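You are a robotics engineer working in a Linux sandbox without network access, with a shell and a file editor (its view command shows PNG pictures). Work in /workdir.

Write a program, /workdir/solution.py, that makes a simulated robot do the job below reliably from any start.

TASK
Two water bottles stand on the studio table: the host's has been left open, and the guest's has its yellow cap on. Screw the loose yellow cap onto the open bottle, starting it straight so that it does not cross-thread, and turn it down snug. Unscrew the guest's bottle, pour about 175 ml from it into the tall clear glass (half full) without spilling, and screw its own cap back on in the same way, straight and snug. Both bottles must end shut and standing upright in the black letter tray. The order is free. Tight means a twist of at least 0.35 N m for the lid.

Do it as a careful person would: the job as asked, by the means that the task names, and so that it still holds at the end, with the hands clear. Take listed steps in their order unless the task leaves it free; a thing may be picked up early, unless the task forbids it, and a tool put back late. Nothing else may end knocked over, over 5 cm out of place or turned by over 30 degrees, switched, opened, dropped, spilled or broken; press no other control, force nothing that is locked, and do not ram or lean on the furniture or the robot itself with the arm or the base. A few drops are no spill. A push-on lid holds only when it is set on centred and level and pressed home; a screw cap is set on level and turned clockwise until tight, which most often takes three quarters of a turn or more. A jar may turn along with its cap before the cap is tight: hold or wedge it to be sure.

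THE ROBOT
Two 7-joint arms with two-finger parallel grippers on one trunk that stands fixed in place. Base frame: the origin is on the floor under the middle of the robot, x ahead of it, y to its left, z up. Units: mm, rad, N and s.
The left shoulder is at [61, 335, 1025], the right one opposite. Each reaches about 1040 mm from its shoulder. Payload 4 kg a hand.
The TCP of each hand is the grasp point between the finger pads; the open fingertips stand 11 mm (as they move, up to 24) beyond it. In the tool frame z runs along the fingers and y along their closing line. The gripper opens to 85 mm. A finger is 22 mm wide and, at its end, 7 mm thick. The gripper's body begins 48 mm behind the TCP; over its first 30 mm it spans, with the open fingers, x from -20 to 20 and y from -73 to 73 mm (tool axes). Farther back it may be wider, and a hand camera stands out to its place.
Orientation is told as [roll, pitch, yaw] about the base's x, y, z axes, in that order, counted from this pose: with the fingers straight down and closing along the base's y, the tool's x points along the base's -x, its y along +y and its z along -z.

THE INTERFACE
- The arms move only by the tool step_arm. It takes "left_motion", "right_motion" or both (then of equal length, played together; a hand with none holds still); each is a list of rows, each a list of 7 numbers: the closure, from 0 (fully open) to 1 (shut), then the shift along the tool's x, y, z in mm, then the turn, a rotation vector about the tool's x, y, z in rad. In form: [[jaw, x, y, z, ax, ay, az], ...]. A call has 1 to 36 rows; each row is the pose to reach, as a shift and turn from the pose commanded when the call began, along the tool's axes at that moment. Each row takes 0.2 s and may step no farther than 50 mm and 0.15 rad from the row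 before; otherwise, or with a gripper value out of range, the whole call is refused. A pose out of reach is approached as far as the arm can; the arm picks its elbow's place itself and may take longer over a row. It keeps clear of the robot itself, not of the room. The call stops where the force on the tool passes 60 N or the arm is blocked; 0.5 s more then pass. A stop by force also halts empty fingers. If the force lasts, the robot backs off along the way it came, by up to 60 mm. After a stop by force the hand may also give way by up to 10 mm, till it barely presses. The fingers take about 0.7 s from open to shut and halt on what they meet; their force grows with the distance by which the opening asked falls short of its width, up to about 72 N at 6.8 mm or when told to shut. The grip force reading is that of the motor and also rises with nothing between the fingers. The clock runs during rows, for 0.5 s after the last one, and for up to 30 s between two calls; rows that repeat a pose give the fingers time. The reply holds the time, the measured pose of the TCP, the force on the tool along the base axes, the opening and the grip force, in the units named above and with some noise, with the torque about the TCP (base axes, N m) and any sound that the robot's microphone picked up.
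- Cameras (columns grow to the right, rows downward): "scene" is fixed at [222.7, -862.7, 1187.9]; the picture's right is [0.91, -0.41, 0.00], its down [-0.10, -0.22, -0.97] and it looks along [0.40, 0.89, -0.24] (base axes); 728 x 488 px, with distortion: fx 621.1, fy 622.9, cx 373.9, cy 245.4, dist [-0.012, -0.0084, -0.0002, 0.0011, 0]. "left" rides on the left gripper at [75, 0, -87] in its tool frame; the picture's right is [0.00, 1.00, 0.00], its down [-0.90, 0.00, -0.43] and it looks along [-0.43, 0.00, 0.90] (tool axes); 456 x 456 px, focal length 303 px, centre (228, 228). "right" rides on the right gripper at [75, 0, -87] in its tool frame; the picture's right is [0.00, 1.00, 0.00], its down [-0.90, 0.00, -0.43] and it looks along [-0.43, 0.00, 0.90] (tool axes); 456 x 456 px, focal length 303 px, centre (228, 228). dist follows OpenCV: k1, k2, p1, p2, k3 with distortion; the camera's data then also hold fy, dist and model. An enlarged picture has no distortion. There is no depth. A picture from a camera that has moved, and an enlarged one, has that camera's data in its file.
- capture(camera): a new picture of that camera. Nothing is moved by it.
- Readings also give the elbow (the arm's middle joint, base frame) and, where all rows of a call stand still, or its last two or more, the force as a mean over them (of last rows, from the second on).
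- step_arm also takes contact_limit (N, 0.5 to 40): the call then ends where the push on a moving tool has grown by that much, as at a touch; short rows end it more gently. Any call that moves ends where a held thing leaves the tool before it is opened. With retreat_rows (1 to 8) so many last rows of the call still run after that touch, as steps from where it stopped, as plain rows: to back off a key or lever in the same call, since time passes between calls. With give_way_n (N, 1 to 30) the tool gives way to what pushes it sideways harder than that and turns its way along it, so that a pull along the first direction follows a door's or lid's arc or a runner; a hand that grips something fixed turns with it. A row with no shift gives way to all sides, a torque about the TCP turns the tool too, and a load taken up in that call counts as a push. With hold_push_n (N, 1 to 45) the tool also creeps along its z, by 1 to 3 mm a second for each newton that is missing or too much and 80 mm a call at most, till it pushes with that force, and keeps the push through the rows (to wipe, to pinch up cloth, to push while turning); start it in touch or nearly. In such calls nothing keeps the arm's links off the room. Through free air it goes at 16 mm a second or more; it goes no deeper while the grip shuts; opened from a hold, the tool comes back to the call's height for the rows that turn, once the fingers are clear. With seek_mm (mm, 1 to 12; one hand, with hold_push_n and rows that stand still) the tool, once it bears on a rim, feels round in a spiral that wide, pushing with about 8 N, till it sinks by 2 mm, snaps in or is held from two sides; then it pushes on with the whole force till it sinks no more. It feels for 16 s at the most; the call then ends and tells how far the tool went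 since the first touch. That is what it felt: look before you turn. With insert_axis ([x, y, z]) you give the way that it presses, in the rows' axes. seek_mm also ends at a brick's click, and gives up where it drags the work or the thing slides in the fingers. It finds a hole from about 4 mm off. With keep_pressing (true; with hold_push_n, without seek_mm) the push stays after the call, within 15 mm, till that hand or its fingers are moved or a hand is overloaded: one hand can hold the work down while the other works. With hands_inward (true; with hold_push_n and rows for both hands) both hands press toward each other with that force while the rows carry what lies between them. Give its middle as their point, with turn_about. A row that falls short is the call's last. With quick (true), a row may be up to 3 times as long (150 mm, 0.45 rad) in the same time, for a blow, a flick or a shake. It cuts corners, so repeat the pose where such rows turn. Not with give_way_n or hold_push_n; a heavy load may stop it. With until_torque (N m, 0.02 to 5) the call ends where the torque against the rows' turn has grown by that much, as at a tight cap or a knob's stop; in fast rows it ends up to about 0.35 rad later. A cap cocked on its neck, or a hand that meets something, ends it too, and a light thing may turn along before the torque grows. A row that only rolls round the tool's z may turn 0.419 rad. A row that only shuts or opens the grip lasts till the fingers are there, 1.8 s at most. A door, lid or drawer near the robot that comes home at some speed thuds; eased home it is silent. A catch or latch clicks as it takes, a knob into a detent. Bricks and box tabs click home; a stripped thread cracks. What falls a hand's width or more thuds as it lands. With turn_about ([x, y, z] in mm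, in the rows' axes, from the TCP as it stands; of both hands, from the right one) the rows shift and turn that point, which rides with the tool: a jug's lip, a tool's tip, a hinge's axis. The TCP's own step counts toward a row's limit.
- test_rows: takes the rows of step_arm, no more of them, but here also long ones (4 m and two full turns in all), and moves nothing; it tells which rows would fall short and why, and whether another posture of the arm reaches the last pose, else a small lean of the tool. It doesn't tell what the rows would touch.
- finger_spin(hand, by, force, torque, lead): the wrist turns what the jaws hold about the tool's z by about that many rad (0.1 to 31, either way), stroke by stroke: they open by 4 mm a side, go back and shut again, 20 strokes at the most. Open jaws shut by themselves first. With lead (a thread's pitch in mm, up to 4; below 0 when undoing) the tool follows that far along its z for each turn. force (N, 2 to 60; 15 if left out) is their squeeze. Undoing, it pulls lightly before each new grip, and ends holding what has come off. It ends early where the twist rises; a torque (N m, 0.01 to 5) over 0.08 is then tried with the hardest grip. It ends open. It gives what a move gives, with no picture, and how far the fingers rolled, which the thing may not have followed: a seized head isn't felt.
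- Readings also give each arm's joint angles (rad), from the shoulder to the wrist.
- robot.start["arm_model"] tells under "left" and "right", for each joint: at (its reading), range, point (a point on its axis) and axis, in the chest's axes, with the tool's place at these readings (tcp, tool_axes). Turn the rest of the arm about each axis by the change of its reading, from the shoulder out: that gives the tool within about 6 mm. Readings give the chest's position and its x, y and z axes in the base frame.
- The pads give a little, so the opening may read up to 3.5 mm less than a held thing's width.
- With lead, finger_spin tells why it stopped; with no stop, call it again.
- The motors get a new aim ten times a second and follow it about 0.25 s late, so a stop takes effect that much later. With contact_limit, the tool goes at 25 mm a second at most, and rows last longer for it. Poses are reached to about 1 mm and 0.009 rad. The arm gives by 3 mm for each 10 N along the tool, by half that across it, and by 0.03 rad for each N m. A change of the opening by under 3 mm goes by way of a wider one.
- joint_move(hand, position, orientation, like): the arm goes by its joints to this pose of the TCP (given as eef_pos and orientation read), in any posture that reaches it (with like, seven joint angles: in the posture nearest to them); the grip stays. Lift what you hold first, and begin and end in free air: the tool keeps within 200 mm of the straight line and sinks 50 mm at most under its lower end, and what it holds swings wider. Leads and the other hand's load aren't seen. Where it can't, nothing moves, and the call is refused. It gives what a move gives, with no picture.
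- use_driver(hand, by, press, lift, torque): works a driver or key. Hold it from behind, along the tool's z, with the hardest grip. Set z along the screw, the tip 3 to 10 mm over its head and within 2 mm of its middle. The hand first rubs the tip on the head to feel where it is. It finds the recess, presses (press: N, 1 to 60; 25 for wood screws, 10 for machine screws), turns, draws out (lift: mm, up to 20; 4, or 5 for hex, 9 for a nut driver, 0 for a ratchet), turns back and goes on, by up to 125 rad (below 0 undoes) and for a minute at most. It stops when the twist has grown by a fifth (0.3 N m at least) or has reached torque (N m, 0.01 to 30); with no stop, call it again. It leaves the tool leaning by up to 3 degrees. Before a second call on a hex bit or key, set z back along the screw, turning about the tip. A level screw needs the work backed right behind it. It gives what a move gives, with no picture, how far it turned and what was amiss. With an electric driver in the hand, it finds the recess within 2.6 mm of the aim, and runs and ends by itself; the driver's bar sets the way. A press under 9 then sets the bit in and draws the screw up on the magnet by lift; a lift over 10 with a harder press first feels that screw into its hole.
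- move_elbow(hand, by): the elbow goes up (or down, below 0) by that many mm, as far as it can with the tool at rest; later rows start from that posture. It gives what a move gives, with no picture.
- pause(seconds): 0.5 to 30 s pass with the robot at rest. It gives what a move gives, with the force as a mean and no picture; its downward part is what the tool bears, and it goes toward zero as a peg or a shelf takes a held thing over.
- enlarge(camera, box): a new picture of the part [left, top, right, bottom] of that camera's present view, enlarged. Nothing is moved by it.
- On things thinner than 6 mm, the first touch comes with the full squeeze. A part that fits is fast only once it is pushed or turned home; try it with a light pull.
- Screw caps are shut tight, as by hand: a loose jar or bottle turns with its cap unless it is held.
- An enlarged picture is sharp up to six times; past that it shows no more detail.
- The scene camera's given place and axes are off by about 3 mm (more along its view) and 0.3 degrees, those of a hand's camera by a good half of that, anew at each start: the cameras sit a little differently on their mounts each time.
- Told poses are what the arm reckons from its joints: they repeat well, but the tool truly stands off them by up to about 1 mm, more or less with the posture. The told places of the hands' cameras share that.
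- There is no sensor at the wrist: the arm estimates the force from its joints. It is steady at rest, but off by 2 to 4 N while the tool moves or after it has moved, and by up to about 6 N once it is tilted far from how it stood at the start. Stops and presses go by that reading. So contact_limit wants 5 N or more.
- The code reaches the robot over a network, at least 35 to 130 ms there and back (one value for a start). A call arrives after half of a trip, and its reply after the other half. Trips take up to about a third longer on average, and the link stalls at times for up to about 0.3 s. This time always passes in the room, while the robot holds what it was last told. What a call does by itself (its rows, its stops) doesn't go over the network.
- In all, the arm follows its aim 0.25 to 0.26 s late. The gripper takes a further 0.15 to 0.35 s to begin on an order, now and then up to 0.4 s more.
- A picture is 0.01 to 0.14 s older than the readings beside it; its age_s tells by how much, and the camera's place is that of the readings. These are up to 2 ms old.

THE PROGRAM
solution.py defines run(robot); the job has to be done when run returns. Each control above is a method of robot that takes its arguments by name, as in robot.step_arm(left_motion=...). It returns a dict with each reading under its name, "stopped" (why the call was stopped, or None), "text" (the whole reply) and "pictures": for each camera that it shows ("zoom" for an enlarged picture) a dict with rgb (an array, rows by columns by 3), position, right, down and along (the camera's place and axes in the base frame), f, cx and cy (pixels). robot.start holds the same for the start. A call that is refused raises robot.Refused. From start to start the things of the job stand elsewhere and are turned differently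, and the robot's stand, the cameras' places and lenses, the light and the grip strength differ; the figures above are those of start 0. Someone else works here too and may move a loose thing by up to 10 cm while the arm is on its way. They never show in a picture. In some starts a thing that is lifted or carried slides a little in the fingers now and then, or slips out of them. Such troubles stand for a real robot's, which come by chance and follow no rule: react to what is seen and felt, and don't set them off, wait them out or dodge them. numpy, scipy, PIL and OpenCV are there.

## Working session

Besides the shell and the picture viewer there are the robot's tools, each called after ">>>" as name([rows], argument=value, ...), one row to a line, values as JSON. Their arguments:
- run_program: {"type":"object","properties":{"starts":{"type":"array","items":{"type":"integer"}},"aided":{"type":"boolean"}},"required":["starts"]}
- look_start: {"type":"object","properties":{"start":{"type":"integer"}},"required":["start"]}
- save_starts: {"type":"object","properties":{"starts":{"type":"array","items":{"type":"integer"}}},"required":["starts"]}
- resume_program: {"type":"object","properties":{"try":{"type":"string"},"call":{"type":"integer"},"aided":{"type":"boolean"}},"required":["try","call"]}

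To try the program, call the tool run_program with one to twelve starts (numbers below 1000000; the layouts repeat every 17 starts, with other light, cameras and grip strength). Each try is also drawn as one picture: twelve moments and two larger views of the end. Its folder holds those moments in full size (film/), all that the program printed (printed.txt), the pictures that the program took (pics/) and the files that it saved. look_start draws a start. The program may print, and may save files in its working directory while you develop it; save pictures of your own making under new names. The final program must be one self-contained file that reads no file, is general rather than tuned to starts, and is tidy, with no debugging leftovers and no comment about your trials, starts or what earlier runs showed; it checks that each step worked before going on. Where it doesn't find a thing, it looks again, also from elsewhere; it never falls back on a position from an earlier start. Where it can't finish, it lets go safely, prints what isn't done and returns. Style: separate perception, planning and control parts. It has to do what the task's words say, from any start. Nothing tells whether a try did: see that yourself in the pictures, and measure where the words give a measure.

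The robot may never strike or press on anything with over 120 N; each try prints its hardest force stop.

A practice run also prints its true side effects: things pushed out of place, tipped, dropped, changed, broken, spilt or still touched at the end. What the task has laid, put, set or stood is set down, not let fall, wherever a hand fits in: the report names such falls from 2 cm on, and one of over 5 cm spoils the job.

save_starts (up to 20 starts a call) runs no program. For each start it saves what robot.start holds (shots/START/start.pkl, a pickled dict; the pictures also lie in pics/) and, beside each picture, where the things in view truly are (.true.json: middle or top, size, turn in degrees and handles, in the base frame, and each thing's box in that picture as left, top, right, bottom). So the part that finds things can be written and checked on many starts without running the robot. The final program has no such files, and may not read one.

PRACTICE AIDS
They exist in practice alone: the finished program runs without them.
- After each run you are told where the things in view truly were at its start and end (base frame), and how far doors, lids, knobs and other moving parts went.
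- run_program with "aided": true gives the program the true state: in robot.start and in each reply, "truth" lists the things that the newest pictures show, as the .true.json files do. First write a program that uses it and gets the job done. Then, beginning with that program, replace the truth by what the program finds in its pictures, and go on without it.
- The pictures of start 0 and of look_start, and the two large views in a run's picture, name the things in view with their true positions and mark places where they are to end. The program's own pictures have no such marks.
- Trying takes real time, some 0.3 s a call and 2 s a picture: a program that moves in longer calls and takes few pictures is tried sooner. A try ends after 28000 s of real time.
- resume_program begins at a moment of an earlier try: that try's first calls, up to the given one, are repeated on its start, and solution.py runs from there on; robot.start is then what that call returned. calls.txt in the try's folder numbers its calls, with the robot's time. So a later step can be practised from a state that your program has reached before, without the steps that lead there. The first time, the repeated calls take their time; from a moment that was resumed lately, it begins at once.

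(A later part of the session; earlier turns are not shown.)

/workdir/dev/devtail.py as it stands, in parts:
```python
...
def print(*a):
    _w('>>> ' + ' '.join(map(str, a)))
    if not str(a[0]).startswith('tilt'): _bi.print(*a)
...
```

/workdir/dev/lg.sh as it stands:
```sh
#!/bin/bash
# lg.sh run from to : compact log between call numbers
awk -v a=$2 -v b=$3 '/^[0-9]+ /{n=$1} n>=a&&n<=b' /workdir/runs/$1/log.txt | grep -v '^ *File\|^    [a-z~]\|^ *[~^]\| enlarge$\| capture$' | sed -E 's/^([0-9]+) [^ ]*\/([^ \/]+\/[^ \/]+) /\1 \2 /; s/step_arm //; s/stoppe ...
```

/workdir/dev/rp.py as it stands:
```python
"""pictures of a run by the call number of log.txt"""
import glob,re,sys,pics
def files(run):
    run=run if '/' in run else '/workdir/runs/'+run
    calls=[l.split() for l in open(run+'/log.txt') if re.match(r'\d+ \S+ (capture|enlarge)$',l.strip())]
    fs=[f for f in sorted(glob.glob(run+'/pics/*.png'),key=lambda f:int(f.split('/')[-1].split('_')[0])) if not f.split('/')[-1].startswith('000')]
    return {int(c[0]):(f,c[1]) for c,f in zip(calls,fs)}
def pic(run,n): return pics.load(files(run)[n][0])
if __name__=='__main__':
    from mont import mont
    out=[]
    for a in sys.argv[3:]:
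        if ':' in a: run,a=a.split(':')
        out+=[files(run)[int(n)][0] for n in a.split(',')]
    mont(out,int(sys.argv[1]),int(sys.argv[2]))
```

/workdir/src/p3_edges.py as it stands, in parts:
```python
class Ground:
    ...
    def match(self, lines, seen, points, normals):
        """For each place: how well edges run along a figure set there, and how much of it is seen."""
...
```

>>> run_program(starts=[111,112,113,114,116,117,118,119,120,121,123,132], aided=true)

```text
start 111: the program ran to its end; ended at 676 s after 387 calls; force stops 0; side effects: none; picture: runs/015_start111/film.png
truly, at the start (base frame, mm): water bottle middle [601.0, -321.0, 856.0], turned -114.0 degrees; letter tray middle [570.0, 0.0, 782.0], turned 0.0 degrees; water bottle middle [573.0, 272.0, 856.0], turned 62.0 degrees; tall glass middle [563.0, 483.0, 825.0], turned 24.0 degrees; lid middle [573.0, 272.0, 960.0], turned 62.0 degrees; lid middle [500.0, -270.0, 756.0], turned -90.0 degrees; host boom swivel middle [764.0, -187.0, 847.0], turned to -0.0 degrees (shut 0.0, open 40.0)
truly, at the end (base frame, mm): water bottle middle [597.0, -105.0, 860.0], turned -100.0 degrees; letter tray middle [570.0, 0.0, 782.0], turned 0.0 degrees; water bottle middle [516.0, 49.0, 860.0], turned 63.0 degrees; tall glass middle [563.0, 483.0, 825.0], turned 24.0 degrees
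truly, parts that move: host boom swivel turns from 0 (shut) to 40 (open) degrees: -0 at the start, -0 to -0 on the way, -0 at the end; dial turns from 0 (shut) to 355 (open) degrees: 0 at the start, 0 to 0 on the way, 0 at the end; guest fader slides from 0 (shut) to 60 (open) mm: 60 at the start, 60 to 60 on the way, 60 at the end; host boom arm turns from 0 (shut) to 45 (open) degrees: -0 at the start, -0 to -0 on the way, -0 at the end; guest mute button slides from 0 (shut) to 2 (open) mm: -0 at the start, -0 to -0 on the way, -0 at the end; guest gain knob turns from 0 (shut) to 270 (open) degrees: 135 at the start, 135 to 135 on the way, 135 at the end; host gain knob turns from 0 (shut) to 270 (open) degrees: 135 at the start, 135 to 135 on the way, 135 at the end; host mute button slides from 0 (shut) to 2 (open) mm: -0 at the start, -0 to -0 on the way, -0 at the end
The host's bottle is shut: 276 degrees, 0.61 N m.
The glass holds about 174 ml.
The guest's bottle has slid by 3.8 mm.
Trouble: the cap of the guest's bottle does not get snug.
The guest's bottle is shut: 264 degrees, 0.57 N m.
The job is done.

start 112: the program ran to its end; ended at 476 s after 268 calls; force stops 0; side effects: none; picture: runs/015_start112/film.png
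truly, at the start (base frame, mm): water bottle middle [549.0, -305.0, 856.0], turned -131.0 degrees; letter tray middle [520.0, -50.0, 782.0], turned 0.0 degrees; water bottle middle [516.0, 206.0, 856.0], turned -6.0 degrees; tall glass middle [572.0, 373.0, 825.0], turned -115.0 degrees; lid middle [516.0, 206.0, 960.0], turned -6.0 degrees; lid middle [450.0, -320.0, 756.0], turned -90.0 degrees; host boom swivel middle [714.0, -237.0, 847.0], turned to -0.0 degrees (shut 0.0, open 40.0)
truly, at the end (base frame, mm): water bottle middle [570.0, -148.0, 860.0], turned -111.0 degrees; letter tray middle [520.0, -50.0, 782.0], turned 0.0 degrees; water bottle middle [520.0, 29.0, 860.0], turned 3.0 degrees; tall glass middle [572.0, 373.0, 825.0], turned -115.0 degrees; lid middle [570.0, -148.0, 964.0], turned -180.0 degrees
truly, parts that move: host boom swivel turns from 0 (shut) to 40 (open) degrees: -0 at the start, -0 to -0 on the way, -0 at the end; dial turns from 0 (shut) to 355 (open) degrees: 0 at the start, 0 to 0 on the way, 0 at the end; guest boom swivel turns from 0 (shut) to 40 (open) degrees: -0 at the start, -0 to -0 on the way, -0 at the end; guest fader slides from 0 (shut) to 60 (open) mm: 60 at the start, 60 to 60 on the way, 60 at the end; guest mute button slides from 0 (shut) to 2 (open) mm: -0 at the start, -0 to -0 on the way, -0 at the end; guest gain knob turns from 0 (shut) to 270 (open) degrees: 135 at the start, 135 to 135 on the way, 135 at the end; host boom arm turns from 0 (shut) to 45 (open) degrees: -0 at the start, -0 to -0 on the way, -0 at the end; guest boom arm turns from 0 (shut) to 45 (open) degrees: -0 at the start, -0 to -0 on the way, -0 at the end
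The host's cap has slid by 4.2 mm.
The host's bottle is shut: 272 degrees, 0.57 N m.
The glass holds about 175 ml.
The guest's bottle has slid by 4.7 mm.
The guest's cap has slid by 8.3 mm.
The guest's bottle is shut: 262 degrees, 0.56 N m.
The job is done.

start 113: the program ran to its end; ended at 466 s after 259 calls; force stops 0; side effects: none; picture: runs/015_start113/film.png
truly, at the start (base frame, mm): water bottle middle [625.0, -310.0, 856.0], turned 73.0 degrees; letter tray middle [570.0, 0.0, 782.0], turned 0.0 degrees; water bottle middle [517.0, 254.0, 856.0], turned -165.0 degrees; tall glass middle [546.0, 535.0, 825.0], turned -112.0 degrees; lid middle [517.0, 254.0, 960.0], turned -165.0 degrees
truly, at the end (base frame, mm): water bottle middle [595.0, -98.0, 860.0], turned 97.0 degrees; letter tray middle [570.0, 0.0, 782.0], turned 0.0 degrees; water bottle middle [523.0, 48.0, 860.0], turned -166.0 degrees; tall glass middle [546.0, 535.0, 825.0], turned -112.0 degrees
truly, parts that move: dial turns from 0 (shut) to 355 (open) degrees: 0 at the start, 0 to 0 on the way, 0 at the end; host boom swivel turns from 0 (shut) to 40 (open) degrees: -0 at the start, -0 to -0 on the way, -0 at the end; guest fader slides from 0 (shut) to 60 (open) mm: 60 at the start, 60 to 60 on the way, 60 at the end; guest gain knob turns from 0 (shut) to 270 (open) degrees: 135 at the start, 135 to 135 on the way, 135 at the end; host boom arm turns from 0 (shut) to 45 (open) degrees: -0 at the start, -0 to -0 on the way, -0 at the end; host gain knob turns from 0 (shut) to 270 (open) degrees: 135 at the start, 135 to 135 on the way, 135 at the end; guest boom swivel turns from 0 (shut) to 40 (open) degrees: -0 at the start, -0 to -0 on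 the way, -0 at the end
The host's cap has slid by 0.8 mm.
The host's bottle is shut: 271 degrees, 0.72 N m.
The guest's bottle has slid by 3.5 mm.
The glass holds about 178 ml.
The guest's bottle is shut: 260 degrees, 0.65 N m.
The job is done.

start 114: the program ran to its end; ended at 484 s after 276 calls; force stops 0; side effects: none; picture: runs/015_start114/film.png
truly, at the start (base frame, mm): water bottle middle [605.0, -293.0, 856.0], turned -30.0 degrees; letter tray middle [520.0, 0.0, 782.0], turned 0.0 degrees; water bottle middle [487.0, 261.0, 856.0], turned -134.0 degrees; tall glass middle [517.0, 515.0, 825.0], turned -51.0 degrees; lid middle [487.0, 261.0, 960.0], turned -134.0 degrees; guest boom swivel middle [704.0, 171.0, 847.0], turned to -0.0 degrees (shut 0.0, open 40.0)
truly, at the end (base frame, mm): water bottle middle [566.0, -98.0, 860.0], turned -6.0 degrees; letter tray middle [520.0, 0.0, 782.0], turned 0.0 degrees; water bottle middle [501.0, 50.0, 860.0], turned -132.0 degrees; tall glass middle [517.0, 515.0, 825.0], turned -51.0 degrees
truly, parts that move: guest boom swivel turns from 0 (shut) to 40 (open) degrees: -0 at the start, -0 to -0 on the way, -0 at the end; dial turns from 0 (shut) to 355 (open) degrees: 0 at the start, 0 to 0 on the way, 0 at the end; host boom swivel turns from 0 (shut) to 40 (open) degrees: -0 at the start, -0 to -0 on the way, -0 at the end; host boom arm turns from 0 (shut) to 45 (open) degrees: -0 at the start, -0 to -0 on the way, -0 at the end; guest fader slides from 0 (shut) to 60 (open) mm: 60 at the start, 60 to 60 on the way, 60 at the end; guest mute button slides from 0 (shut) to 2 (open) mm: -0 at the start, -0 to -0 on the way, -0 at the end; guest gain knob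 turns from 0 (shut) to 270 (open) degrees: 135 at the start, 135 to 135 on the way, 135 at the end
The host's bottle is shut: 273 degrees, 0.65 N m.
The glass holds about 178 ml.
The guest's bottle is shut: 259 degrees, 0.56 N m.
The job is done.

start 116: the program ran to its end; ended at 464 s after 256 calls; force stops 0; side effects: none; picture: runs/015_start116/film.png
truly, at the start (base frame, mm): water bottle middle [597.0, -369.0, 856.0], turned -9.0 degrees; letter tray middle [498.0, -112.0, 782.0], turned 13.0 degrees; water bottle middle [506.0, 152.0, 856.0], turned -91.0 degrees; tall glass middle [459.0, 442.0, 825.0], turned 129.0 degrees; lid middle [506.0, 152.0, 960.0], turned -91.0 degrees; lid middle [450.0, -370.0, 756.0], turned -90.0 degrees
truly, at the end (base frame, mm): water bottle middle [568.0, -197.0, 860.0], turned 0.0 degrees; letter tray middle [498.0, -112.0, 782.0], turned 13.0 degrees; water bottle middle [482.0, -43.0, 860.0], turned -90.0 degrees; tall glass middle [459.0, 442.0, 825.0], turned 129.0 degrees; lid middle [568.0, -197.0, 964.0], turned -117.0 degrees; lid middle [482.0, -43.0, 964.0], turned -55.0 degrees
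truly, parts that move: dial turns from 0 (shut) to 355 (open) degrees: 0 at the start, 0 to 0 on the way, 0 at the end; host boom swivel turns from 0 (shut) to 40 (open) degrees: -0 at the start, -0 to -0 on the way, -0 at the end; host boom arm turns from 0 (shut) to 45 (open) degrees: -0 at the start, -0 to -0 on the way, -0 at the end; guest boom swivel turns from 0 (shut) to 40 (open) degrees: -0 at the start, -0 to -0 on the way, -0 at the end; guest fader slides from 0 (shut) to 60 (open) mm: 60 at the start, 60 to 60 on the way, 60 at the end; guest gain knob turns from 0 (shut) to 270 (open) degrees: 135 at the start, 135 to 135 on the way, 135 at the end; guest mute button slides from 0 (shut) to 2 (open) mm: -0 at the start, -0 to -0 on the way, -0 at the end
The host's bottle is shut: 271 degrees, 0.59 N m.
The glass holds about 175 ml.
The guest's bottle is shut: 261 degrees, 0.61 N m.
The job is done.

start 117: the program ran to its end; ended at 475 s after 264 calls; force stops 0; side effects: none; picture: runs/015_start117/film.png
truly, at the start (base frame, mm): water bottle middle [637.0, -324.0, 856.0], turned -5.0 degrees; letter tray middle [570.0, -50.0, 782.0], turned 0.0 degrees; water bottle middle [562.0, 214.0, 856.0], turned -102.0 degrees; tall glass middle [573.0, 421.0, 825.0], turned -126.0 degrees; lid middle [562.0, 214.0, 960.0], turned -103.0 degrees; music fader middle [530.0, -785.0, 788.0], slid to 0.0 (shut 0.0, open 60.0); guest fader middle [590.0, -685.0, 788.0], slid to 60.0 (shut 0.0, open 60.0)
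truly, at the end (base frame, mm): water bottle middle [615.0, -154.0, 860.0], turned 3.0 degrees; letter tray middle [570.0, -50.0, 782.0], turned 0.0 degrees; water bottle middle [543.0, -5.0, 860.0], turned -106.0 degrees; tall glass middle [573.0, 421.0, 825.0], turned -126.0 degrees
truly, parts that move: music fader slides from 0 (shut) to 60 (open) mm: 0 at the start, 0 to 0 on the way, 0 at the end; guest fader slides from 0 (shut) to 60 (open) mm: 60 at the start, 60 to 60 on the way, 60 at the end; dial turns from 0 (shut) to 355 (open) degrees: 0 at the start, 0 to 0 on the way, 0 at the end; host boom swivel turns from 0 (shut) to 40 (open) degrees: -0 at the start, -0 to -0 on the way, -0 at the end; guest boom swivel turns from 0 (shut) to 40 (open) degrees: -0 at the start, -0 to -0 on the way, -0 at the end; host boom arm turns from 0 (shut) to 45 (open) degrees: -0 at the start, -0 to -0 on the way, -0 at the end; guest gain knob turns from 0 (shut) to 270 (open) degrees: 135 at the start, 135 to 135 on the way, 135 at the end; host gain knob turns from 0 (shut) to 270 (open) degrees: 135 at the start, 135 to 135 on the way, 135 at the end
The host's bottle has slid by 4.1 mm.
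The host's cap has slid by 4.2 mm.
The host's bottle is shut: 272 degrees, 0.60 N m.
The glass holds about 170 ml.
The guest's cap has slid by 1.0 mm.
The guest's bottle is shut: 268 degrees, 0.57 N m.
The job is done.

start 118: the program ran to its end; ended at 507 s after 279 calls; force stops 0; side effects: none; picture: runs/015_start118/film.png
truly, at the start (base frame, mm): water bottle middle [468.0, -305.0, 856.0], turned 91.0 degrees; letter tray middle [470.0, 0.0, 782.0], turned 0.0 degrees; water bottle middle [534.0, 218.0, 856.0], turned -2.0 degrees; tall glass middle [390.0, 465.0, 825.0], turned 97.0 degrees; lid middle [534.0, 218.0, 960.0], turned -2.0 degrees; guest boom swivel middle [654.0, 171.0, 847.0], turned to -0.0 degrees (shut 0.0, open 40.0)
truly, at the end (base frame, mm): water bottle middle [521.0, -99.0, 860.0], turned 130.0 degrees; letter tray middle [470.0, 0.0, 782.0], turned 0.0 degrees; water bottle middle [474.0, 50.0, 860.0], turned -2.0 degrees; tall glass middle [390.0, 465.0, 825.0], turned 97.0 degrees; lid middle [521.0, -99.0, 964.0], turned 164.0 degrees
truly, parts that move: guest boom swivel turns from 0 (shut) to 40 (open) degrees: -0 at the start, -0 to -0 on the way, -0 at the end; dial turns from 0 (shut) to 355 (open) degrees: 0 at the start, 0 to 0 on the way, 0 at the end; host boom swivel turns from 0 (shut) to 40 (open) degrees: -0 at the start, -0 to -0 on the way, -0 at the end; guest fader slides from 0 (shut) to 60 (open) mm: 60 at the start, 60 to 60 on the way, 60 at the end; guest mute button slides from 0 (shut) to 2 (open) mm: -0 at the start, -0 to -0 on the way, -0 at the end; guest gain knob turns from 0 (shut) to 270 (open) degrees: 135 at the start, 135 to 135 on the way, 135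 at the end; host fader slides from 0 (shut) to 60 (open) mm: 60 at the start, 60 to 60 on the way, 60 at the end; host boom arm turns from 0 (shut) to 45 (open) degrees: -0 at the start, -0 to -0 on the way, -0 at the end
The host's bottle is shut: 272 degrees, 0.71 N m.
The glass holds about 179 ml.
The guest's bottle is shut: 258 degrees, 0.57 N m.
The job is done.

start 119: the program ran to its end; ended at 496 s after 265 calls; force stops 0; side effects: none; picture: runs/015_start119/film.png
truly, at the start (base frame, mm): water bottle middle [648.0, -359.0, 856.0], turned 138.0 degrees; letter tray middle [570.0, -50.0, 782.0], turned 0.0 degrees; water bottle middle [537.0, 204.0, 856.0], turned -65.0 degrees; tall glass middle [626.0, 311.0, 825.0], turned 60.0 degrees; lid middle [537.0, 204.0, 960.0], turned -65.0 degrees; guest boom swivel middle [754.0, 121.0, 847.0], turned to -0.0 degrees (shut 0.0, open 40.0)
truly, at the end (base frame, mm): water bottle middle [618.0, -148.0, 860.0], turned 149.0 degrees; letter tray middle [570.0, -50.0, 782.0], turned 0.0 degrees; water bottle middle [545.0, 0.0, 860.0], turned -61.0 degrees; tall glass middle [626.0, 311.0, 825.0], turned 60.0 degrees
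truly, parts that move: guest boom swivel turns from 0 (shut) to 40 (open) degrees: -0 at the start, -0 to -0 on the way, -0 at the end; dial turns from 0 (shut) to 355 (open) degrees: 0 at the start, 0 to 0 on the way, 0 at the end; host boom swivel turns from 0 (shut) to 40 (open) degrees: -0 at the start, -0 to -0 on the way, -0 at the end; host boom arm turns from 0 (shut) to 45 (open) degrees: -0 at the start, -0 to -0 on the way, -0 at the end; guest gain knob turns from 0 (shut) to 270 (open) degrees: 135 at the start, 135 to 135 on the way, 135 at the end
The host's bottle is shut: 271 degrees, 0.59 N m.
The glass holds about 171 ml.
The guest's cap has slid by 8.0 mm.
The guest's cap has slid by 0.8 mm.
The guest's bottle is shut: 260 degrees, 0.67 N m.
The job is done.

start 120: the program ran to its end; ended at 513 s after 264 calls; force stops 0; side effects: none; picture: runs/015_start120/film.png
truly, at the start (base frame, mm): water bottle middle [633.0, -353.0, 856.0], turned 131.0 degrees; letter tray middle [570.0, -50.0, 782.0], turned 0.0 degrees; water bottle middle [510.0, 241.0, 856.0], turned 0.0 degrees; tall glass middle [585.0, 425.0, 825.0], turned 38.0 degrees; lid middle [510.0, 241.0, 960.0], turned 0.0 degrees; lid middle [500.0, -320.0, 756.0], turned -90.0 degrees; guest boom swivel middle [754.0, 121.0, 847.0], turned to -0.0 degrees (shut 0.0, open 40.0)
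truly, at the end (base frame, mm): water bottle middle [621.0, -151.0, 860.0], turned 138.0 degrees; letter tray middle [570.0, -50.0, 782.0], turned 0.0 degrees; water bottle middle [543.0, -3.0, 860.0], turned -1.0 degrees; tall glass middle [585.0, 425.0, 825.0], turned 38.0 degrees
truly, parts that move: guest boom swivel turns from 0 (shut) to 40 (open) degrees: -0 at the start, -0 to -0 on the way, -0 at the end; dial turns from 0 (shut) to 355 (open) degrees: 0 at the start, 0 to 0 on the way, 0 at the end; host boom swivel turns from 0 (shut) to 40 (open) degrees: -0 at the start, -0 to -0 on the way, -0 at the end; host boom arm turns from 0 (shut) to 45 (open) degrees: -0 at the start, -0 to -0 on the way, -0 at the end; guest gain knob turns from 0 (shut) to 270 (open) degrees: 135 at the start, 135 to 135 on the way, 135 at the end; host gain knob turns from 0 (shut) to 270 (open) degrees: 135 at the start, 135 to 135 on the way, 135 at the end
The host's bottle is shut: 271 degrees, 0.71 N m.
The guest's bottle has slid by 7.8 mm.
The guest's bottle has slid by 8.3 mm.
The guest's bottle has slid by 7.7 mm.
The glass holds about 175 ml.
The guest's bottle has slid by 7.0 mm.
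The guest's bottle is shut: 262 degrees, 0.56 N m.
The job is done.

start 121: the program ran to its end; ended at 519 s after 288 calls; force stops 0; side effects: none; picture: runs/015_start121/film.png
truly, at the start (base frame, mm): water bottle middle [580.0, -311.0, 856.0], turned 90.0 degrees; letter tray middle [520.0, 0.0, 782.0], turned 0.0 degrees; water bottle middle [630.0, 230.0, 856.0], turned -129.0 degrees; tall glass middle [626.0, 401.0, 825.0], turned 6.0 degrees; lid middle [450.0, -270.0, 756.0], turned -90.0 degrees; lid middle [630.0, 230.0, 960.0], turned -129.0 degrees; host boom swivel middle [714.0, -187.0, 847.0], turned to -0.0 degrees (shut 0.0, open 40.0)
truly, at the end (base frame, mm): water bottle middle [571.0, -103.0, 860.0], turned 75.0 degrees; letter tray middle [520.0, 0.0, 782.0], turned 0.0 degrees; water bottle middle [493.0, 52.0, 860.0], turned -127.0 degrees; tall glass middle [626.0, 401.0, 825.0], turned 6.0 degrees
truly, parts that move: host boom swivel turns from 0 (shut) to 40 (open) degrees: -0 at the start, -0 to -0 on the way, -0 at the end; guest boom swivel turns from 0 (shut) to 40 (open) degrees: -0 at the start, -0 to -0 on the way, -0 at the end; dial turns from 0 (shut) to 355 (open) degrees: 0 at the start, 0 to 0 on the way, 0 at the end; guest fader slides from 0 (shut) to 60 (open) mm: 60 at the start, 60 to 60 on the way, 60 at the end; guest mute button slides from 0 (shut) to 2 (open) mm: -0 at the start, -0 to -0 on the way, -0 at the end; guest gain knob turns from 0 (shut) to 270 (open) degrees: 135 at the start, 135 to 135 on the way, 135 at the end; host boom arm turns from 0 (shut) to 45 (open) degrees: -0 at the start, -0 to -0 on the way, -0 at the end; guest boom arm turns from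 0 (shut) to 45 (open) degrees: -0 at the start, -0 to -0 on the way, -0 at the end
The host's cap has slid by 1.6 mm.
The host's bottle is shut: 264 degrees, 0.75 N m.
The glass holds about 179 ml.
The guest's bottle has slid by 3.7 mm.
The guest's cap has slid by 3.5 mm.
The guest's bottle is shut: 260 degrees, 0.65 N m.
The job is done.

start 123: the program ran to its end; ended at 465 s after 254 calls; force stops 0; side effects: none; picture: runs/015_start123/film.png
truly, at the start (base frame, mm): water bottle middle [603.0, -262.0, 856.0], turned 63.0 degrees; letter tray middle [570.0, 0.0, 782.0], turned 0.0 degrees; water bottle middle [536.0, 241.0, 856.0], turned 132.0 degrees; tall glass middle [678.0, 453.0, 825.0], turned 158.0 degrees; lid middle [536.0, 241.0, 960.0], turned 132.0 degrees; guest boom swivel middle [754.0, 171.0, 847.0], turned to -0.0 degrees (shut 0.0, open 40.0)
truly, at the end (base frame, mm): water bottle middle [591.0, -96.0, 860.0], turned 87.0 degrees; letter tray middle [570.0, 0.0, 782.0], turned 0.0 degrees; water bottle middle [523.0, 52.0, 860.0], turned 130.0 degrees; tall glass middle [678.0, 453.0, 825.0], turned 158.0 degrees
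truly, parts that move: guest boom swivel turns from 0 (shut) to 40 (open) degrees: -0 at the start, -0 to -0 on the way, -0 at the end; dial turns from 0 (shut) to 355 (open) degrees: 0 at the start, 0 to 0 on the way, 0 at the end; host boom swivel turns from 0 (shut) to 40 (open) degrees: -0 at the start, -0 to -0 on the way, -0 at the end; guest fader slides from 0 (shut) to 60 (open) mm: 60 at the start, 60 to 60 on the way, 60 at the end; guest mute button slides from 0 (shut) to 2 (open) mm: -0 at the start, -0 to -0 on the way, -0 at the end; guest gain knob turns from 0 (shut) to 270 (open) degrees: 135 at the start, 135 to 135 on the way, 135 at the end; host boom arm turns from 0 (shut) to 45 (open) degrees: -0 at the start, -0 to -0 on the way, -0 at the end
The host's cap has slid by 0.7 mm.
The host's bottle is shut: 271 degrees, 0.68 N m.
The glass holds about 183 ml.
The guest's bottle is shut: 263 degrees, 0.58 N m.
The job is done.

start 132: the program ran to its end; ended at 486 s after 264 calls; force stops 0; side effects: none; picture: runs/015_start132/film.png
truly, at the start (base frame, mm): water bottle middle [533.0, -377.0, 856.0], turned 102.0 degrees; letter tray middle [520.0, -100.0, 782.0], turned 0.0 degrees; water bottle middle [612.0, 142.0, 856.0], turned 81.0 degrees; tall glass middle [474.0, 277.0, 825.0], turned 75.0 degrees; lid middle [612.0, 142.0, 960.0], turned 81.0 degrees
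truly, at the end (base frame, mm): water bottle middle [569.0, -200.0, 860.0], turned 113.0 degrees; letter tray middle [520.0, -100.0, 782.0], turned 0.0 degrees; water bottle middle [518.0, -48.0, 860.0], turned 81.0 degrees; tall glass middle [474.0, 277.0, 825.0], turned 75.0 degrees; lid middle [569.0, -200.0, 964.0], turned 169.0 degrees
truly, parts that move: dial turns from 0 (shut) to 355 (open) degrees: 0 at the start, 0 to 0 on the way, 0 at the end; host boom swivel turns from 0 (shut) to 40 (open) degrees: -0 at the start, -0 to -0 on the way, -0 at the end; guest boom swivel turns from 0 (shut) to 40 (open) degrees: -0 at the start, -0 to -0 on the way, -0 at the end; host boom arm turns from 0 (shut) to 45 (open) degrees: -0 at the start, -0 to -0 on the way, -0 at the end; guest fader slides from 0 (shut) to 60 (open) mm: 60 at the start, 60 to 60 on the way, 60 at the end; guest mute button slides from 0 (shut) to 2 (open) mm: -0 at the start, -0 to -0 on the way, -0 at the end; guest gain knob turns from 0 (shut) to 270 (open) degrees: 135 at the start, 135 to 135 on the way, 135 at the end; guest boom arm turns from 0 (shut) to 45 (open) degrees: -0 at the start, -0 to -0 on the way, -0 at the end
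The host's bottle is shut: 273 degrees, 0.67 N m.
The glass holds about 182 ml.
The guest's bottle is shut: 253 degrees, 0.61 N m.
The job is done.
```

```bash
cd /workdir/dev && n=$(awk '/^[0-9]+ /{n=$1} /does not get snug/{print n}' ../runs/015_start111/log.txt); ./lg.sh 015_start111 $((n-62)) $((n+4)) | sed -E 's/pause L p[^R]*R /pause R /' | cut -c1-150 | grep -v "tighten/pause" | head -90
```

```text
   fit_yellow 2 [516.6 51.3 756.3] d[-1.4 4.4 2.3] sup 0.95
225 creep/feel L p[516.6 50.6 869.1] F[0 1 1] Mz-0.20 w76.7 g0 t411/1917
226 take/set_jaw L p[516.7 50.7 869.3] F[1 2 2] Mz-0.23 w61.6 g60 t412/1920
   TRUE water bottle [517.0, 50.0, 861.0] tilt 0 yaw 64.0
227 take/pause pause R p[319.8 -300.0 1290.0] F[0 1 0] Mz-0.07 w31.6 g65 t413/1922
   fit_yellow 2 [-110.3 0.8 22.3] d[2.6 0.8 -1.2] sup 0.87
229 swing/try_swing joint_move REFUSED it found no way there; nothing moved {'hand': 'right', 'position': [516.64643870451, 51.31431317395236, 1100.0]
230 swing/try_swing joint_move R p[418.1 -124.3 1139.7] F[-1 0 -0] Mz0.18 w31.6 g65 t418/1936
   TRUE water bottle [597.0, -106.0, 860.0] tilt 0 yaw -100.0
   TRUE lid [422.0, -122.0, 1121.0] tilt 15 yaw -159.0
231 swing/try_swing joint_move R p[516.7 51.2 1100.6] F[-1 1 -1] Mz-0.06 w31.3 g64 t426/1957
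   TRUE water bottle [517.0, 49.0, 861.0] tilt 0 yaw 64.0
   TRUE lid [517.0, 51.0, 1081.0] tilt 1 yaw 2.0
232 seat_cap/go R p[516.8 51.0 1051.1] F[1 0 -1] Mz0.26 w31.3 g64 t428/1963
   TRUE lid [518.0, 51.0, 1032.0] tilt 0 yaw 3.0
233 release/set_jaw L p[516.5 50.6 869.2] F[-0 1 0] Mz-0.11 w76.7 g0 t429/1965
234 settle/pause pause R p[516.9 51.1 1051.1] F[1 0 -1] Mz0.23 w31.3 g64 t430/1967
   fit_yellow 2 [517.3 49.2 754.2] d[0.7 -2.1 0.2] sup 1.00
   fit_yellow 3 [0.3 -0.3 24.4] d[-0.4 -0.3 0.2] sup 0.64
237 seat_cap/go R p[518.3 49.5 1005.8] F[0 1 -0] Mz0.30 w31.3 g63 t432/1973
   TRUE lid [519.0, 50.0, 987.0] tilt 0 yaw 3.0
   fit_yellow 3 [0.2 -0.3 24.5] d[-0.5 -0.3 0.3] sup 0.63
239 go_exactly/go R p[517.9 49.0 996.5] F[0 1 -1] Mz-0.01 w31.3 g64 t433/1976
   TRUE lid [518.0, 49.0, 978.0] tilt 0 yaw 2.0
240 go_exactly/go R p[518.0 49.5 993.8] F[0 1 -1] Mz-0.01 w31.3 g64 t434/1978
   TRUE lid [518.0, 50.0, 975.0] tilt 1 yaw 2.0
241 <genexpr>/feel R p[517.7 50.1 985.9] F[-1 -1 0] Mz0.00 w31.3 g64 t437/1984 STOP r15 the force on the tool changed by as much as was asked; the com
   TRUE water bottle [517.0, 49.0, 861.0] tilt 1 yaw 65.0
   TRUE lid [518.0, 50.0, 967.0] tilt 1 yaw 3.0
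242 take/set_jaw L p[516.7 50.8 869.3] F[0 1 1] Mz-0.12 w61.6 g59 t438/1987
   TRUE water bottle [517.0, 50.0, 861.0] tilt 1 yaw 64.0
243 take/pause pause R p[517.8 50.2 985.9] F[-1 -1 -2] Mz-0.09 w31.3 g63 t440/1989
244 shut/run_down R p[517.6 49.6 983.5] F[0 -0 6] Mz0.09 w31.3 g64 t446/2009
   TRUE lid [518.0, 50.0, 965.0] tilt 0 yaw 128.0
245 shut/run_down R p[517.6 49.5 983.3] F[1 -0 -1] Mz0.19 w31.6 g64 t450/2020 STOP r13 the torque grew by the amount asked; the commanded pose is now 
   TRUE lid [518.0, 50.0, 964.0] tilt 1 yaw 103.0
247 shut/tighten R p[517.3 49.7 983.3] F[0 -1 -1] Mz0.38 w31.6 g64 t452/2025
   TRUE lid [518.0, 50.0, 964.0] tilt 0 yaw 102.0
249 shut/tighten R p[517.1 49.4 983.2] F[0 0 -1] Mz0.41 w31.3 g64 t454/2030
   TRUE lid [517.0, 50.0, 964.0] tilt 0 yaw 102.0
251 shut/tighten R p[517.2 50.0 983.2] F[-0 -1 -1] Mz0.47 w31.6 g64 t456/2035
253 shut/tighten R p[517.2 49.9 983.2] F[1 0 -1] Mz0.61 w31.6 g63 t458/2040
255 shut/tighten R p[517.6 49.7 983.3] F[1 0 -0] Mz0.60 w31.6 g64 t460/2045
257 shut/tighten R p[518.2 49.8 983.5] F[1 0 -2] Mz0.51 w31.6 g64 t462/2050
   TRUE lid [519.0, 50.0, 964.0] tilt 1 yaw 99.0
   TRUE lid [519.0, 51.0, 965.0] tilt 2 yaw 100.0
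259 shut/tighten R p[518.1 49.9 983.7] F[1 1 -4] Mz0.59 w31.6 g64 t464/2055
   TRUE water bottle [516.0, 50.0, 861.0] tilt 1 yaw 63.0
   TRUE lid [519.0, 50.0, 964.0] tilt 2 yaw 99.0
   TRUE lid [518.0, 50.0, 964.0] tilt 2 yaw 99.0
261 shut/tighten R p[518.1 50.2 983.8] F[1 1 -3] Mz0.68 w31.6 g64 t465/2059
263 shut/tighten R p[518.0 49.9 983.8] F[-0 1 -2] Mz0.58 w31.6 g64 t467/2064
265 shut/tighten R p[517.8 49.9 983.8] F[-1 0 -0] Mz0.66 w31.6 g64 t469/2069
267 shut/tighten R p[518.1 49.8 983.9] F[-0 1 -1] Mz0.60 w31.6 g64 t471/2074
269 shut/tighten R p[517.9 50.1 983.9] F[0 0 -1] Mz0.69 w31.6 g64 t473/2079
271 shut/tighten R p[518.3 50.1 983.9] F[-0 0 1] Mz0.68 w31.6 g64 t475/2085
273 shut/tighten R p[517.9 50.0 983.9] F[-1 0 3] Mz0.66 w31.6 g64 t477/2090
275 shut/tighten R p[517.8 49.8 983.9] F[-1 -0 2] Mz0.57 w31.6 g63 t479/2094
277 shut/tighten R p[517.7 49.8 983.9] F[-1 -1 2] Mz0.65 w31.6 g64 t481/2099
279 shut/tighten R p[517.7 49.8 983.9] F[-1 -0 2] Mz0.70 w31.6 g64 t482/2104
281 shut/tighten R p[517.6 49.8 983.9] F[-1 -1 2] Mz0.70 w31.6 g63 t484/2108
283 shut/tighten R p[517.5 49.6 983.7] F[-0 -0 -2] Mz0.66 w31.3 g64 t486/2112
285 shut/tighten R p[517.2 49.6 983.5] F[-1 0 -2] Mz0.79 w31.3 g63 t488/2117
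>>> Trouble: the cap of the guest's bottle does not get snug.
287 recover/feel R p[517.1 49.6 984.8] F[-1 0 -5] Mz0.42 w31.3 g63 t491/2124 STOP r6 the force on the tool changed by as much as was asked; the comman
   TRUE water bottle [518.0, 50.0, 862.0] tilt 0 yaw 62.0
288 release/set_jaw R p[517.9 50.0 985.6] F[-0 1 -2] Mz0.04 w40.0 g0 t492/2126
289 withdraw/go R p[518.0 50.0 1100.3] F[1 -0 -3] Mz0.04 w40.0 g0 t494/2128
   TRUE water bottle [517.0, 50.0, 862.0] tilt 0 yaw 63.0
290 swing/try_swing joint_move R p[320.0 -300.0 1289.8] F[-0 0 -0] Mz-0.02 w40.0 g0 t504/2145
```

```bash
cd /workdir/dev && grep -B8 "guest's bottle has slid" ../runs/015_start120/log.txt | grep -v "pause\|cheapest\|TRUE lid\|glass" | sed -E 's/ q\[[^]]*\]//' | cut -c1-170
```

```text
      TRUE water bottle [497.0, 384.0, 906.0] tilt 64 yaw -17.0
      fit_yellow 2 [-110.1 5.0 31.5] d[2.9 5.0 7.3] sup 0.78
      fit_yellow 2 [-110.5 3.1 24.4] d[10.3 3.1 -1.4] sup 0.78
      fit_yellow 2 [-110.0 5.3 32.7] d[-2.9 5.4 9.8] sup 0.80
      fit_yellow 2 [-132.5 0.2 28.3] d[0.0 0.0 0.0] sup 0.00
      fit_yellow 2 [-152.1 0.3 32.4] d[0.0 0.0 0.0] sup 0.00
>>> The guest's bottle has slid by 7.8 mm.
--
>>> tilt 77.5 expected 37.9 level 33.5
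      fit_yellow 2 [-114.7 3.1 6.4] d[1.1 3.1 -7.4] sup 0.74
      fit_yellow 2 [-114.7 3.1 6.5] d[9.0 3.0 -8.3] sup 0.74
      fit_yellow 2 [-114.7 3.1 6.5] d[-4.9 3.1 -6.7] sup 0.78
      fit_yellow 2 [-135.7 0.2 16.1] d[0.0 0.0 0.0] sup 0.00
      fit_yellow 2 [-155.5 0.3 18.4] d[0.0 0.0 0.0] sup 0.00
>>> The guest's bottle has slid by 8.3 mm.
--
      TRUE water bottle [493.0, 382.0, 921.0] tilt 82 yaw -45.0
>>> tilt 82.3 expected 61.9 level 63.0
      fit_yellow 2 [-109.7 5.3 33.5] d[4.7 5.2 8.3] sup 0.76
      fit_yellow 2 [-109.7 5.2 33.3] d[12.5 5.2 6.5] sup 0.78
      fit_yellow 2 [-109.7 5.2 33.3] d[-1.2 5.2 9.3] sup 0.77
      fit_yellow 2 [-133.9 0.2 29.4] d[0.0 0.0 0.0] sup 0.00
      fit_yellow 2 [-153.5 0.3 33.6] d[0.0 0.0 0.0] sup 0.00
>>> The guest's bottle has slid by 7.7 mm.
--
205 persist/serve_guest/pour/rest/swing/try_swing joint_move R p[320.1 -299.9 1290.3] F[3 -1 3] Mz0.25 w31.6 g53 t405/1834
206 erve_guest/pour/check_load/sight_load/close_in_hand/enlarged enlarge
      fit_yellow 2 [-114.4 3.1 8.5] d[1.3 3.1 -6.2] sup 0.77
      fit_yellow 2 [-114.3 3.1 8.5] d[9.2 3.0 -7.1] sup 0.75
      fit_yellow 2 [-115.0 1.7 2.5] d[-5.4 1.8 -11.4] sup 0.71
      fit_yellow 2 [-135.5 0.2 17.1] d[0.0 0.0 0.0] sup 0.00
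      fit_yellow 2 [-150.8 -8.4 38.7] d[4.6 -8.8 19.2] sup 0.19
>>> The guest's bottle has slid by 7.0 mm.
```

```bash
cd /workdir/dev && cat > t_tight.py <<'EOF'
import re,glob,sys
for f in sorted(sum([glob.glob(f'/workdir/runs/{r}_*/log.txt') for r in sys.argv[1:]],[])):
    L=[l for l in open(f) if re.match(r'\d+ ',l)]; out=None
    for i,l in enumerate(L):
        w=l.split()[1]; M=re.findall(r'([LR]) p\[[^\]]*\] F\[[^\]]*\] Mz(\S+) w\S+ g(\d+)',l); M={a:(b,c) for a,b,c in M}
        if 'run_down' in w:
            if out is None: 
                P=re.findall(r'Mz(\S+) w\S+ g(\d+)',L[i-1]); out=f"{f.split('/')[3][4:]} g{'/'.join(p[1] for p in P)} pre {P[-1][0]} run"
            out+=' '+M['R'][0]
        elif 'tighten/pause' in w: out+=(' | ' if '|' not in out else ' ')+f"{M['R'][0][-4:] if M['R'][0][0]!='-' else M['R'][0]}"; lastL=M['L'][0]
        elif out and 'tighten' not in w:
            nxt=[re.findall(r'Mz(\S+)',x)[-1] for x in L[i:i+2]]
            print(out.replace('0.','.'),'| rel',*nxt); out=None
EOF
python3 t_tight.py 014 015
```

```text
start13 g69 pre -.04 run .27 .32 | .31 .64 .94 | rel 0.11 0.11
start13 g65/69 pre .19 run .15 .36 | .30 .51 .70 .65 .63 .68 .67 .67 .73 .69 .70 .67 .69 .72 .72 .72 .75 .78 .82 .81 .88 | rel 0.28 0.15
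start3 g43/54 pre .22 run .25 .31 | .31 .51 .52 .55 .64 .87 | rel 0.08 0.11
start3 g69/61 pre .34 run .16 .12 | .09 .23 .42 .55 .65 | rel 0.03 0.21
start5 g40/43 pre .08 run .11 -.09 | -.14 .03 .24 .36 .59 | rel 0.10 -0.09
start5 g66/43 pre .00 run .15 -.16 | -.22 .02 .15 .43 | rel 0.08 0.15
start6 g51/41 pre .03 run .00 .18 | .29 .57 .88 | rel 0.05 0.01
start6 g68/60 pre .09 run .16 -.07 | -.08 .07 .48 | rel 0.09 -0.05
start7 g42/42 pre .14 run .10 .15 | .08 .19 .40 .56 .46 .59 .52 .51 .35 .51 .72 | rel -0.03 0.13
start7 g64/42 pre .00 run .16 -.08 | -.07 .03 .04 .49 | rel 0.25 0.13
start8 g42 pre .12 run .02 .15 | .12 .50 .87 | rel 0.25 0.04
start8 g52 pre .12 run .18 -.03 | -.04 .11 .41 .62 | rel 0.15 0.06
start111 g45 pre .18 run .15 .27 | .27 .51 .61 .61 .74 .77 .88 | rel -0.06 -0.16
start111 g59/63 pre -.09 run .09 .19 | .29 .34 .38 .50 .55 .53 .57 .55 .57 .58 .62 .67 .65 .66 .65 .52 .65 .66 .67 .61 .75 | rel 0.42 0.04
start111 g65 pre .06 run .10 .19 | .20 .29 .44 .51 .57 .58 .56 .64 .47 .53 .55 .47 .58 .59 .69 .77 | rel 0.09 0.11
start112 g35/34 pre -.06 run .02 -.01 | -.01 .19 .38 .56 | rel 0.04 0.08
start112 g52/34 pre -.07 run -.01 -.27 | -.29 -.17 .09 .27 | rel -0.04 -0.07
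start113 g43/34 pre -.03 run .04 .11 | .12 .38 .65 .84 | rel 0.04 0.02
start113 g56/44 pre .02 run -.03 -.15 | -.20 -.07 .20 .45 | rel 0.00 0.15
start114 g42/41 pre -.04 run -.10 -.07 | -.09 .16 .38 .56 | rel -0.13 -0.03
start114 g70/55 pre .07 run .08 .10 | .07 .13 .39 .52 .55 .53 .53 .54 .50 .56 .57 .60 .62 .63 | rel 0.05 -0.02
start116 g39/47 pre -.03 run -.11 .11 | .06 .41 .65 | rel 0.04 -0.01
start116 g56/60 pre .05 run -.13 -.08 | -.15 -.01 .27 .36 .46 | rel -0.11 -0.05
start117 g41/61 pre -.02 run .11 .10 | .07 .22 .39 .56 .67 | rel -0.26 -0.32
start117 g63/61 pre .00 run .07 .00 | .00 .06 .47 .53 .57 | rel -0.13 -0.03
start118 g40 pre -.07 run -.07 -.13 | -.16 -.04 .12 .25 .55 | rel -0.11 -0.20
start118 g68/53 pre .05 run .00 .04 | .02 .21 .45 .46 .44 .47 .48 .53 .56 .51 .52 .59 | rel -0.04 -0.08
start119 g35 pre -.14 run .07 .03 | .02 .32 .61 | rel -0.08 -0.06
start119 g58/35 pre .02 run .03 -.19 | -.28 -.08 .03 .20 .39 | rel -0.09 -0.02
start120 g42 pre -.01 run .07 .14 | .12 .42 .58 .83 | rel -0.03 -0.03
start120 g54/53 pre -.09 run -.10 -.03 | -.08 .15 .35 .43 .38 .48 | rel 0.00 -0.06
start121 g40/63 pre .05 run .00 .26 | .25 .45 .52 .52 .49 .48 .48 .45 .44 .38 .62 .77 1.00 | rel 0.18 -0.26
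start121 g65/62 pre .03 run -.07 -.19 | -.21 -.06 .17 .30 .44 | rel -0.01 -0.05
start123 g41/39 pre -.04 run -.06 .09 | .04 .33 .72 | rel -0.09 0.00
start123 g65/52 pre -.06 run -.04 -.09 | -.11 .16 .35 .47 | rel 0.06 -0.11
start132 g49/39 pre .01 run .10 .11 | .13 .26 .52 .80 | rel 0.07 -0.13
start132 g59/44 pre -.09 run .00 -.04 | -.05 .11 .36 .42 .48 .56 | rel 0.06 0.03
```

```bash
cd /workdir/dev && awk '/sight_load/{n=$1; f=1; printf "\n%s: ", n; next} f&&/fit_yellow 2/{printf "%s%s%s:%s  ", $3,$4,$5,$NF} /^[0-9]+ /{f=0}' ../runs/015_start120/log.txt | grep "\[" | cut -c1-140; python3 rp.py 4 340 015_start120:$(awk '/fill_glass\/check_load|pour\/check_load/{printf "%s%s", s, $1; s=","}' ../runs/015_start120/log.txt)
```

```text
31: [-111.40.824.0]:0.86  
33: [-111.40.823.9]:0.86  
37: [-111.40.723.7]:0.86  
46: [-111.00.923.9]:0.82  
145: [-110.81.322.3]:0.72  [-110.40.127.3]:0.72  [-110.91.221.9]:0.75  [-132.0-0.027.6]:0.00  [-151.6-0.031.7]:0.00  
169: [-110.53.124.9]:0.79  [-110.53.124.9]:0.81  
172: [-110.53.124.9]:0.78  [-110.53.124.9]:0.80  [-110.53.124.7]:0.79  [-132.50.228.3]:0.00  [-152.10.332.4]:0.00  
176: [-110.53.124.9]:0.82  
184: [-110.15.031.5]:0.78  [-110.53.124.4]:0.78  [-110.05.332.7]:0.80  [-132.50.228.3]:0.00  [-152.10.332.4]:0.00  
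190: [-114.73.16.4]:0.74  [-114.73.16.5]:0.74  [-114.73.16.5]:0.78  [-135.70.216.1]:0.00  [-155.50.318.4]:0.00  
195: [-109.75.333.5]:0.76  [-109.75.233.3]:0.78  [-109.75.233.3]:0.77  [-133.90.229.4]:0.00  [-153.50.333.6]:0.00  
206: [-114.43.18.5]:0.77  [-114.33.18.5]:0.75  [-115.01.72.5]:0.71  [-135.50.217.1]:0.00  [-150.8-8.438.7]:0.19  
212: [-110.53.124.7]:0.80  [-110.53.124.8]:0.80  [-110.53.124.7]:0.79  [-134.00.228.3]:0.00  [-153.60.332.4]:0.00  
221: [-110.81.823.0]:0.85  
```

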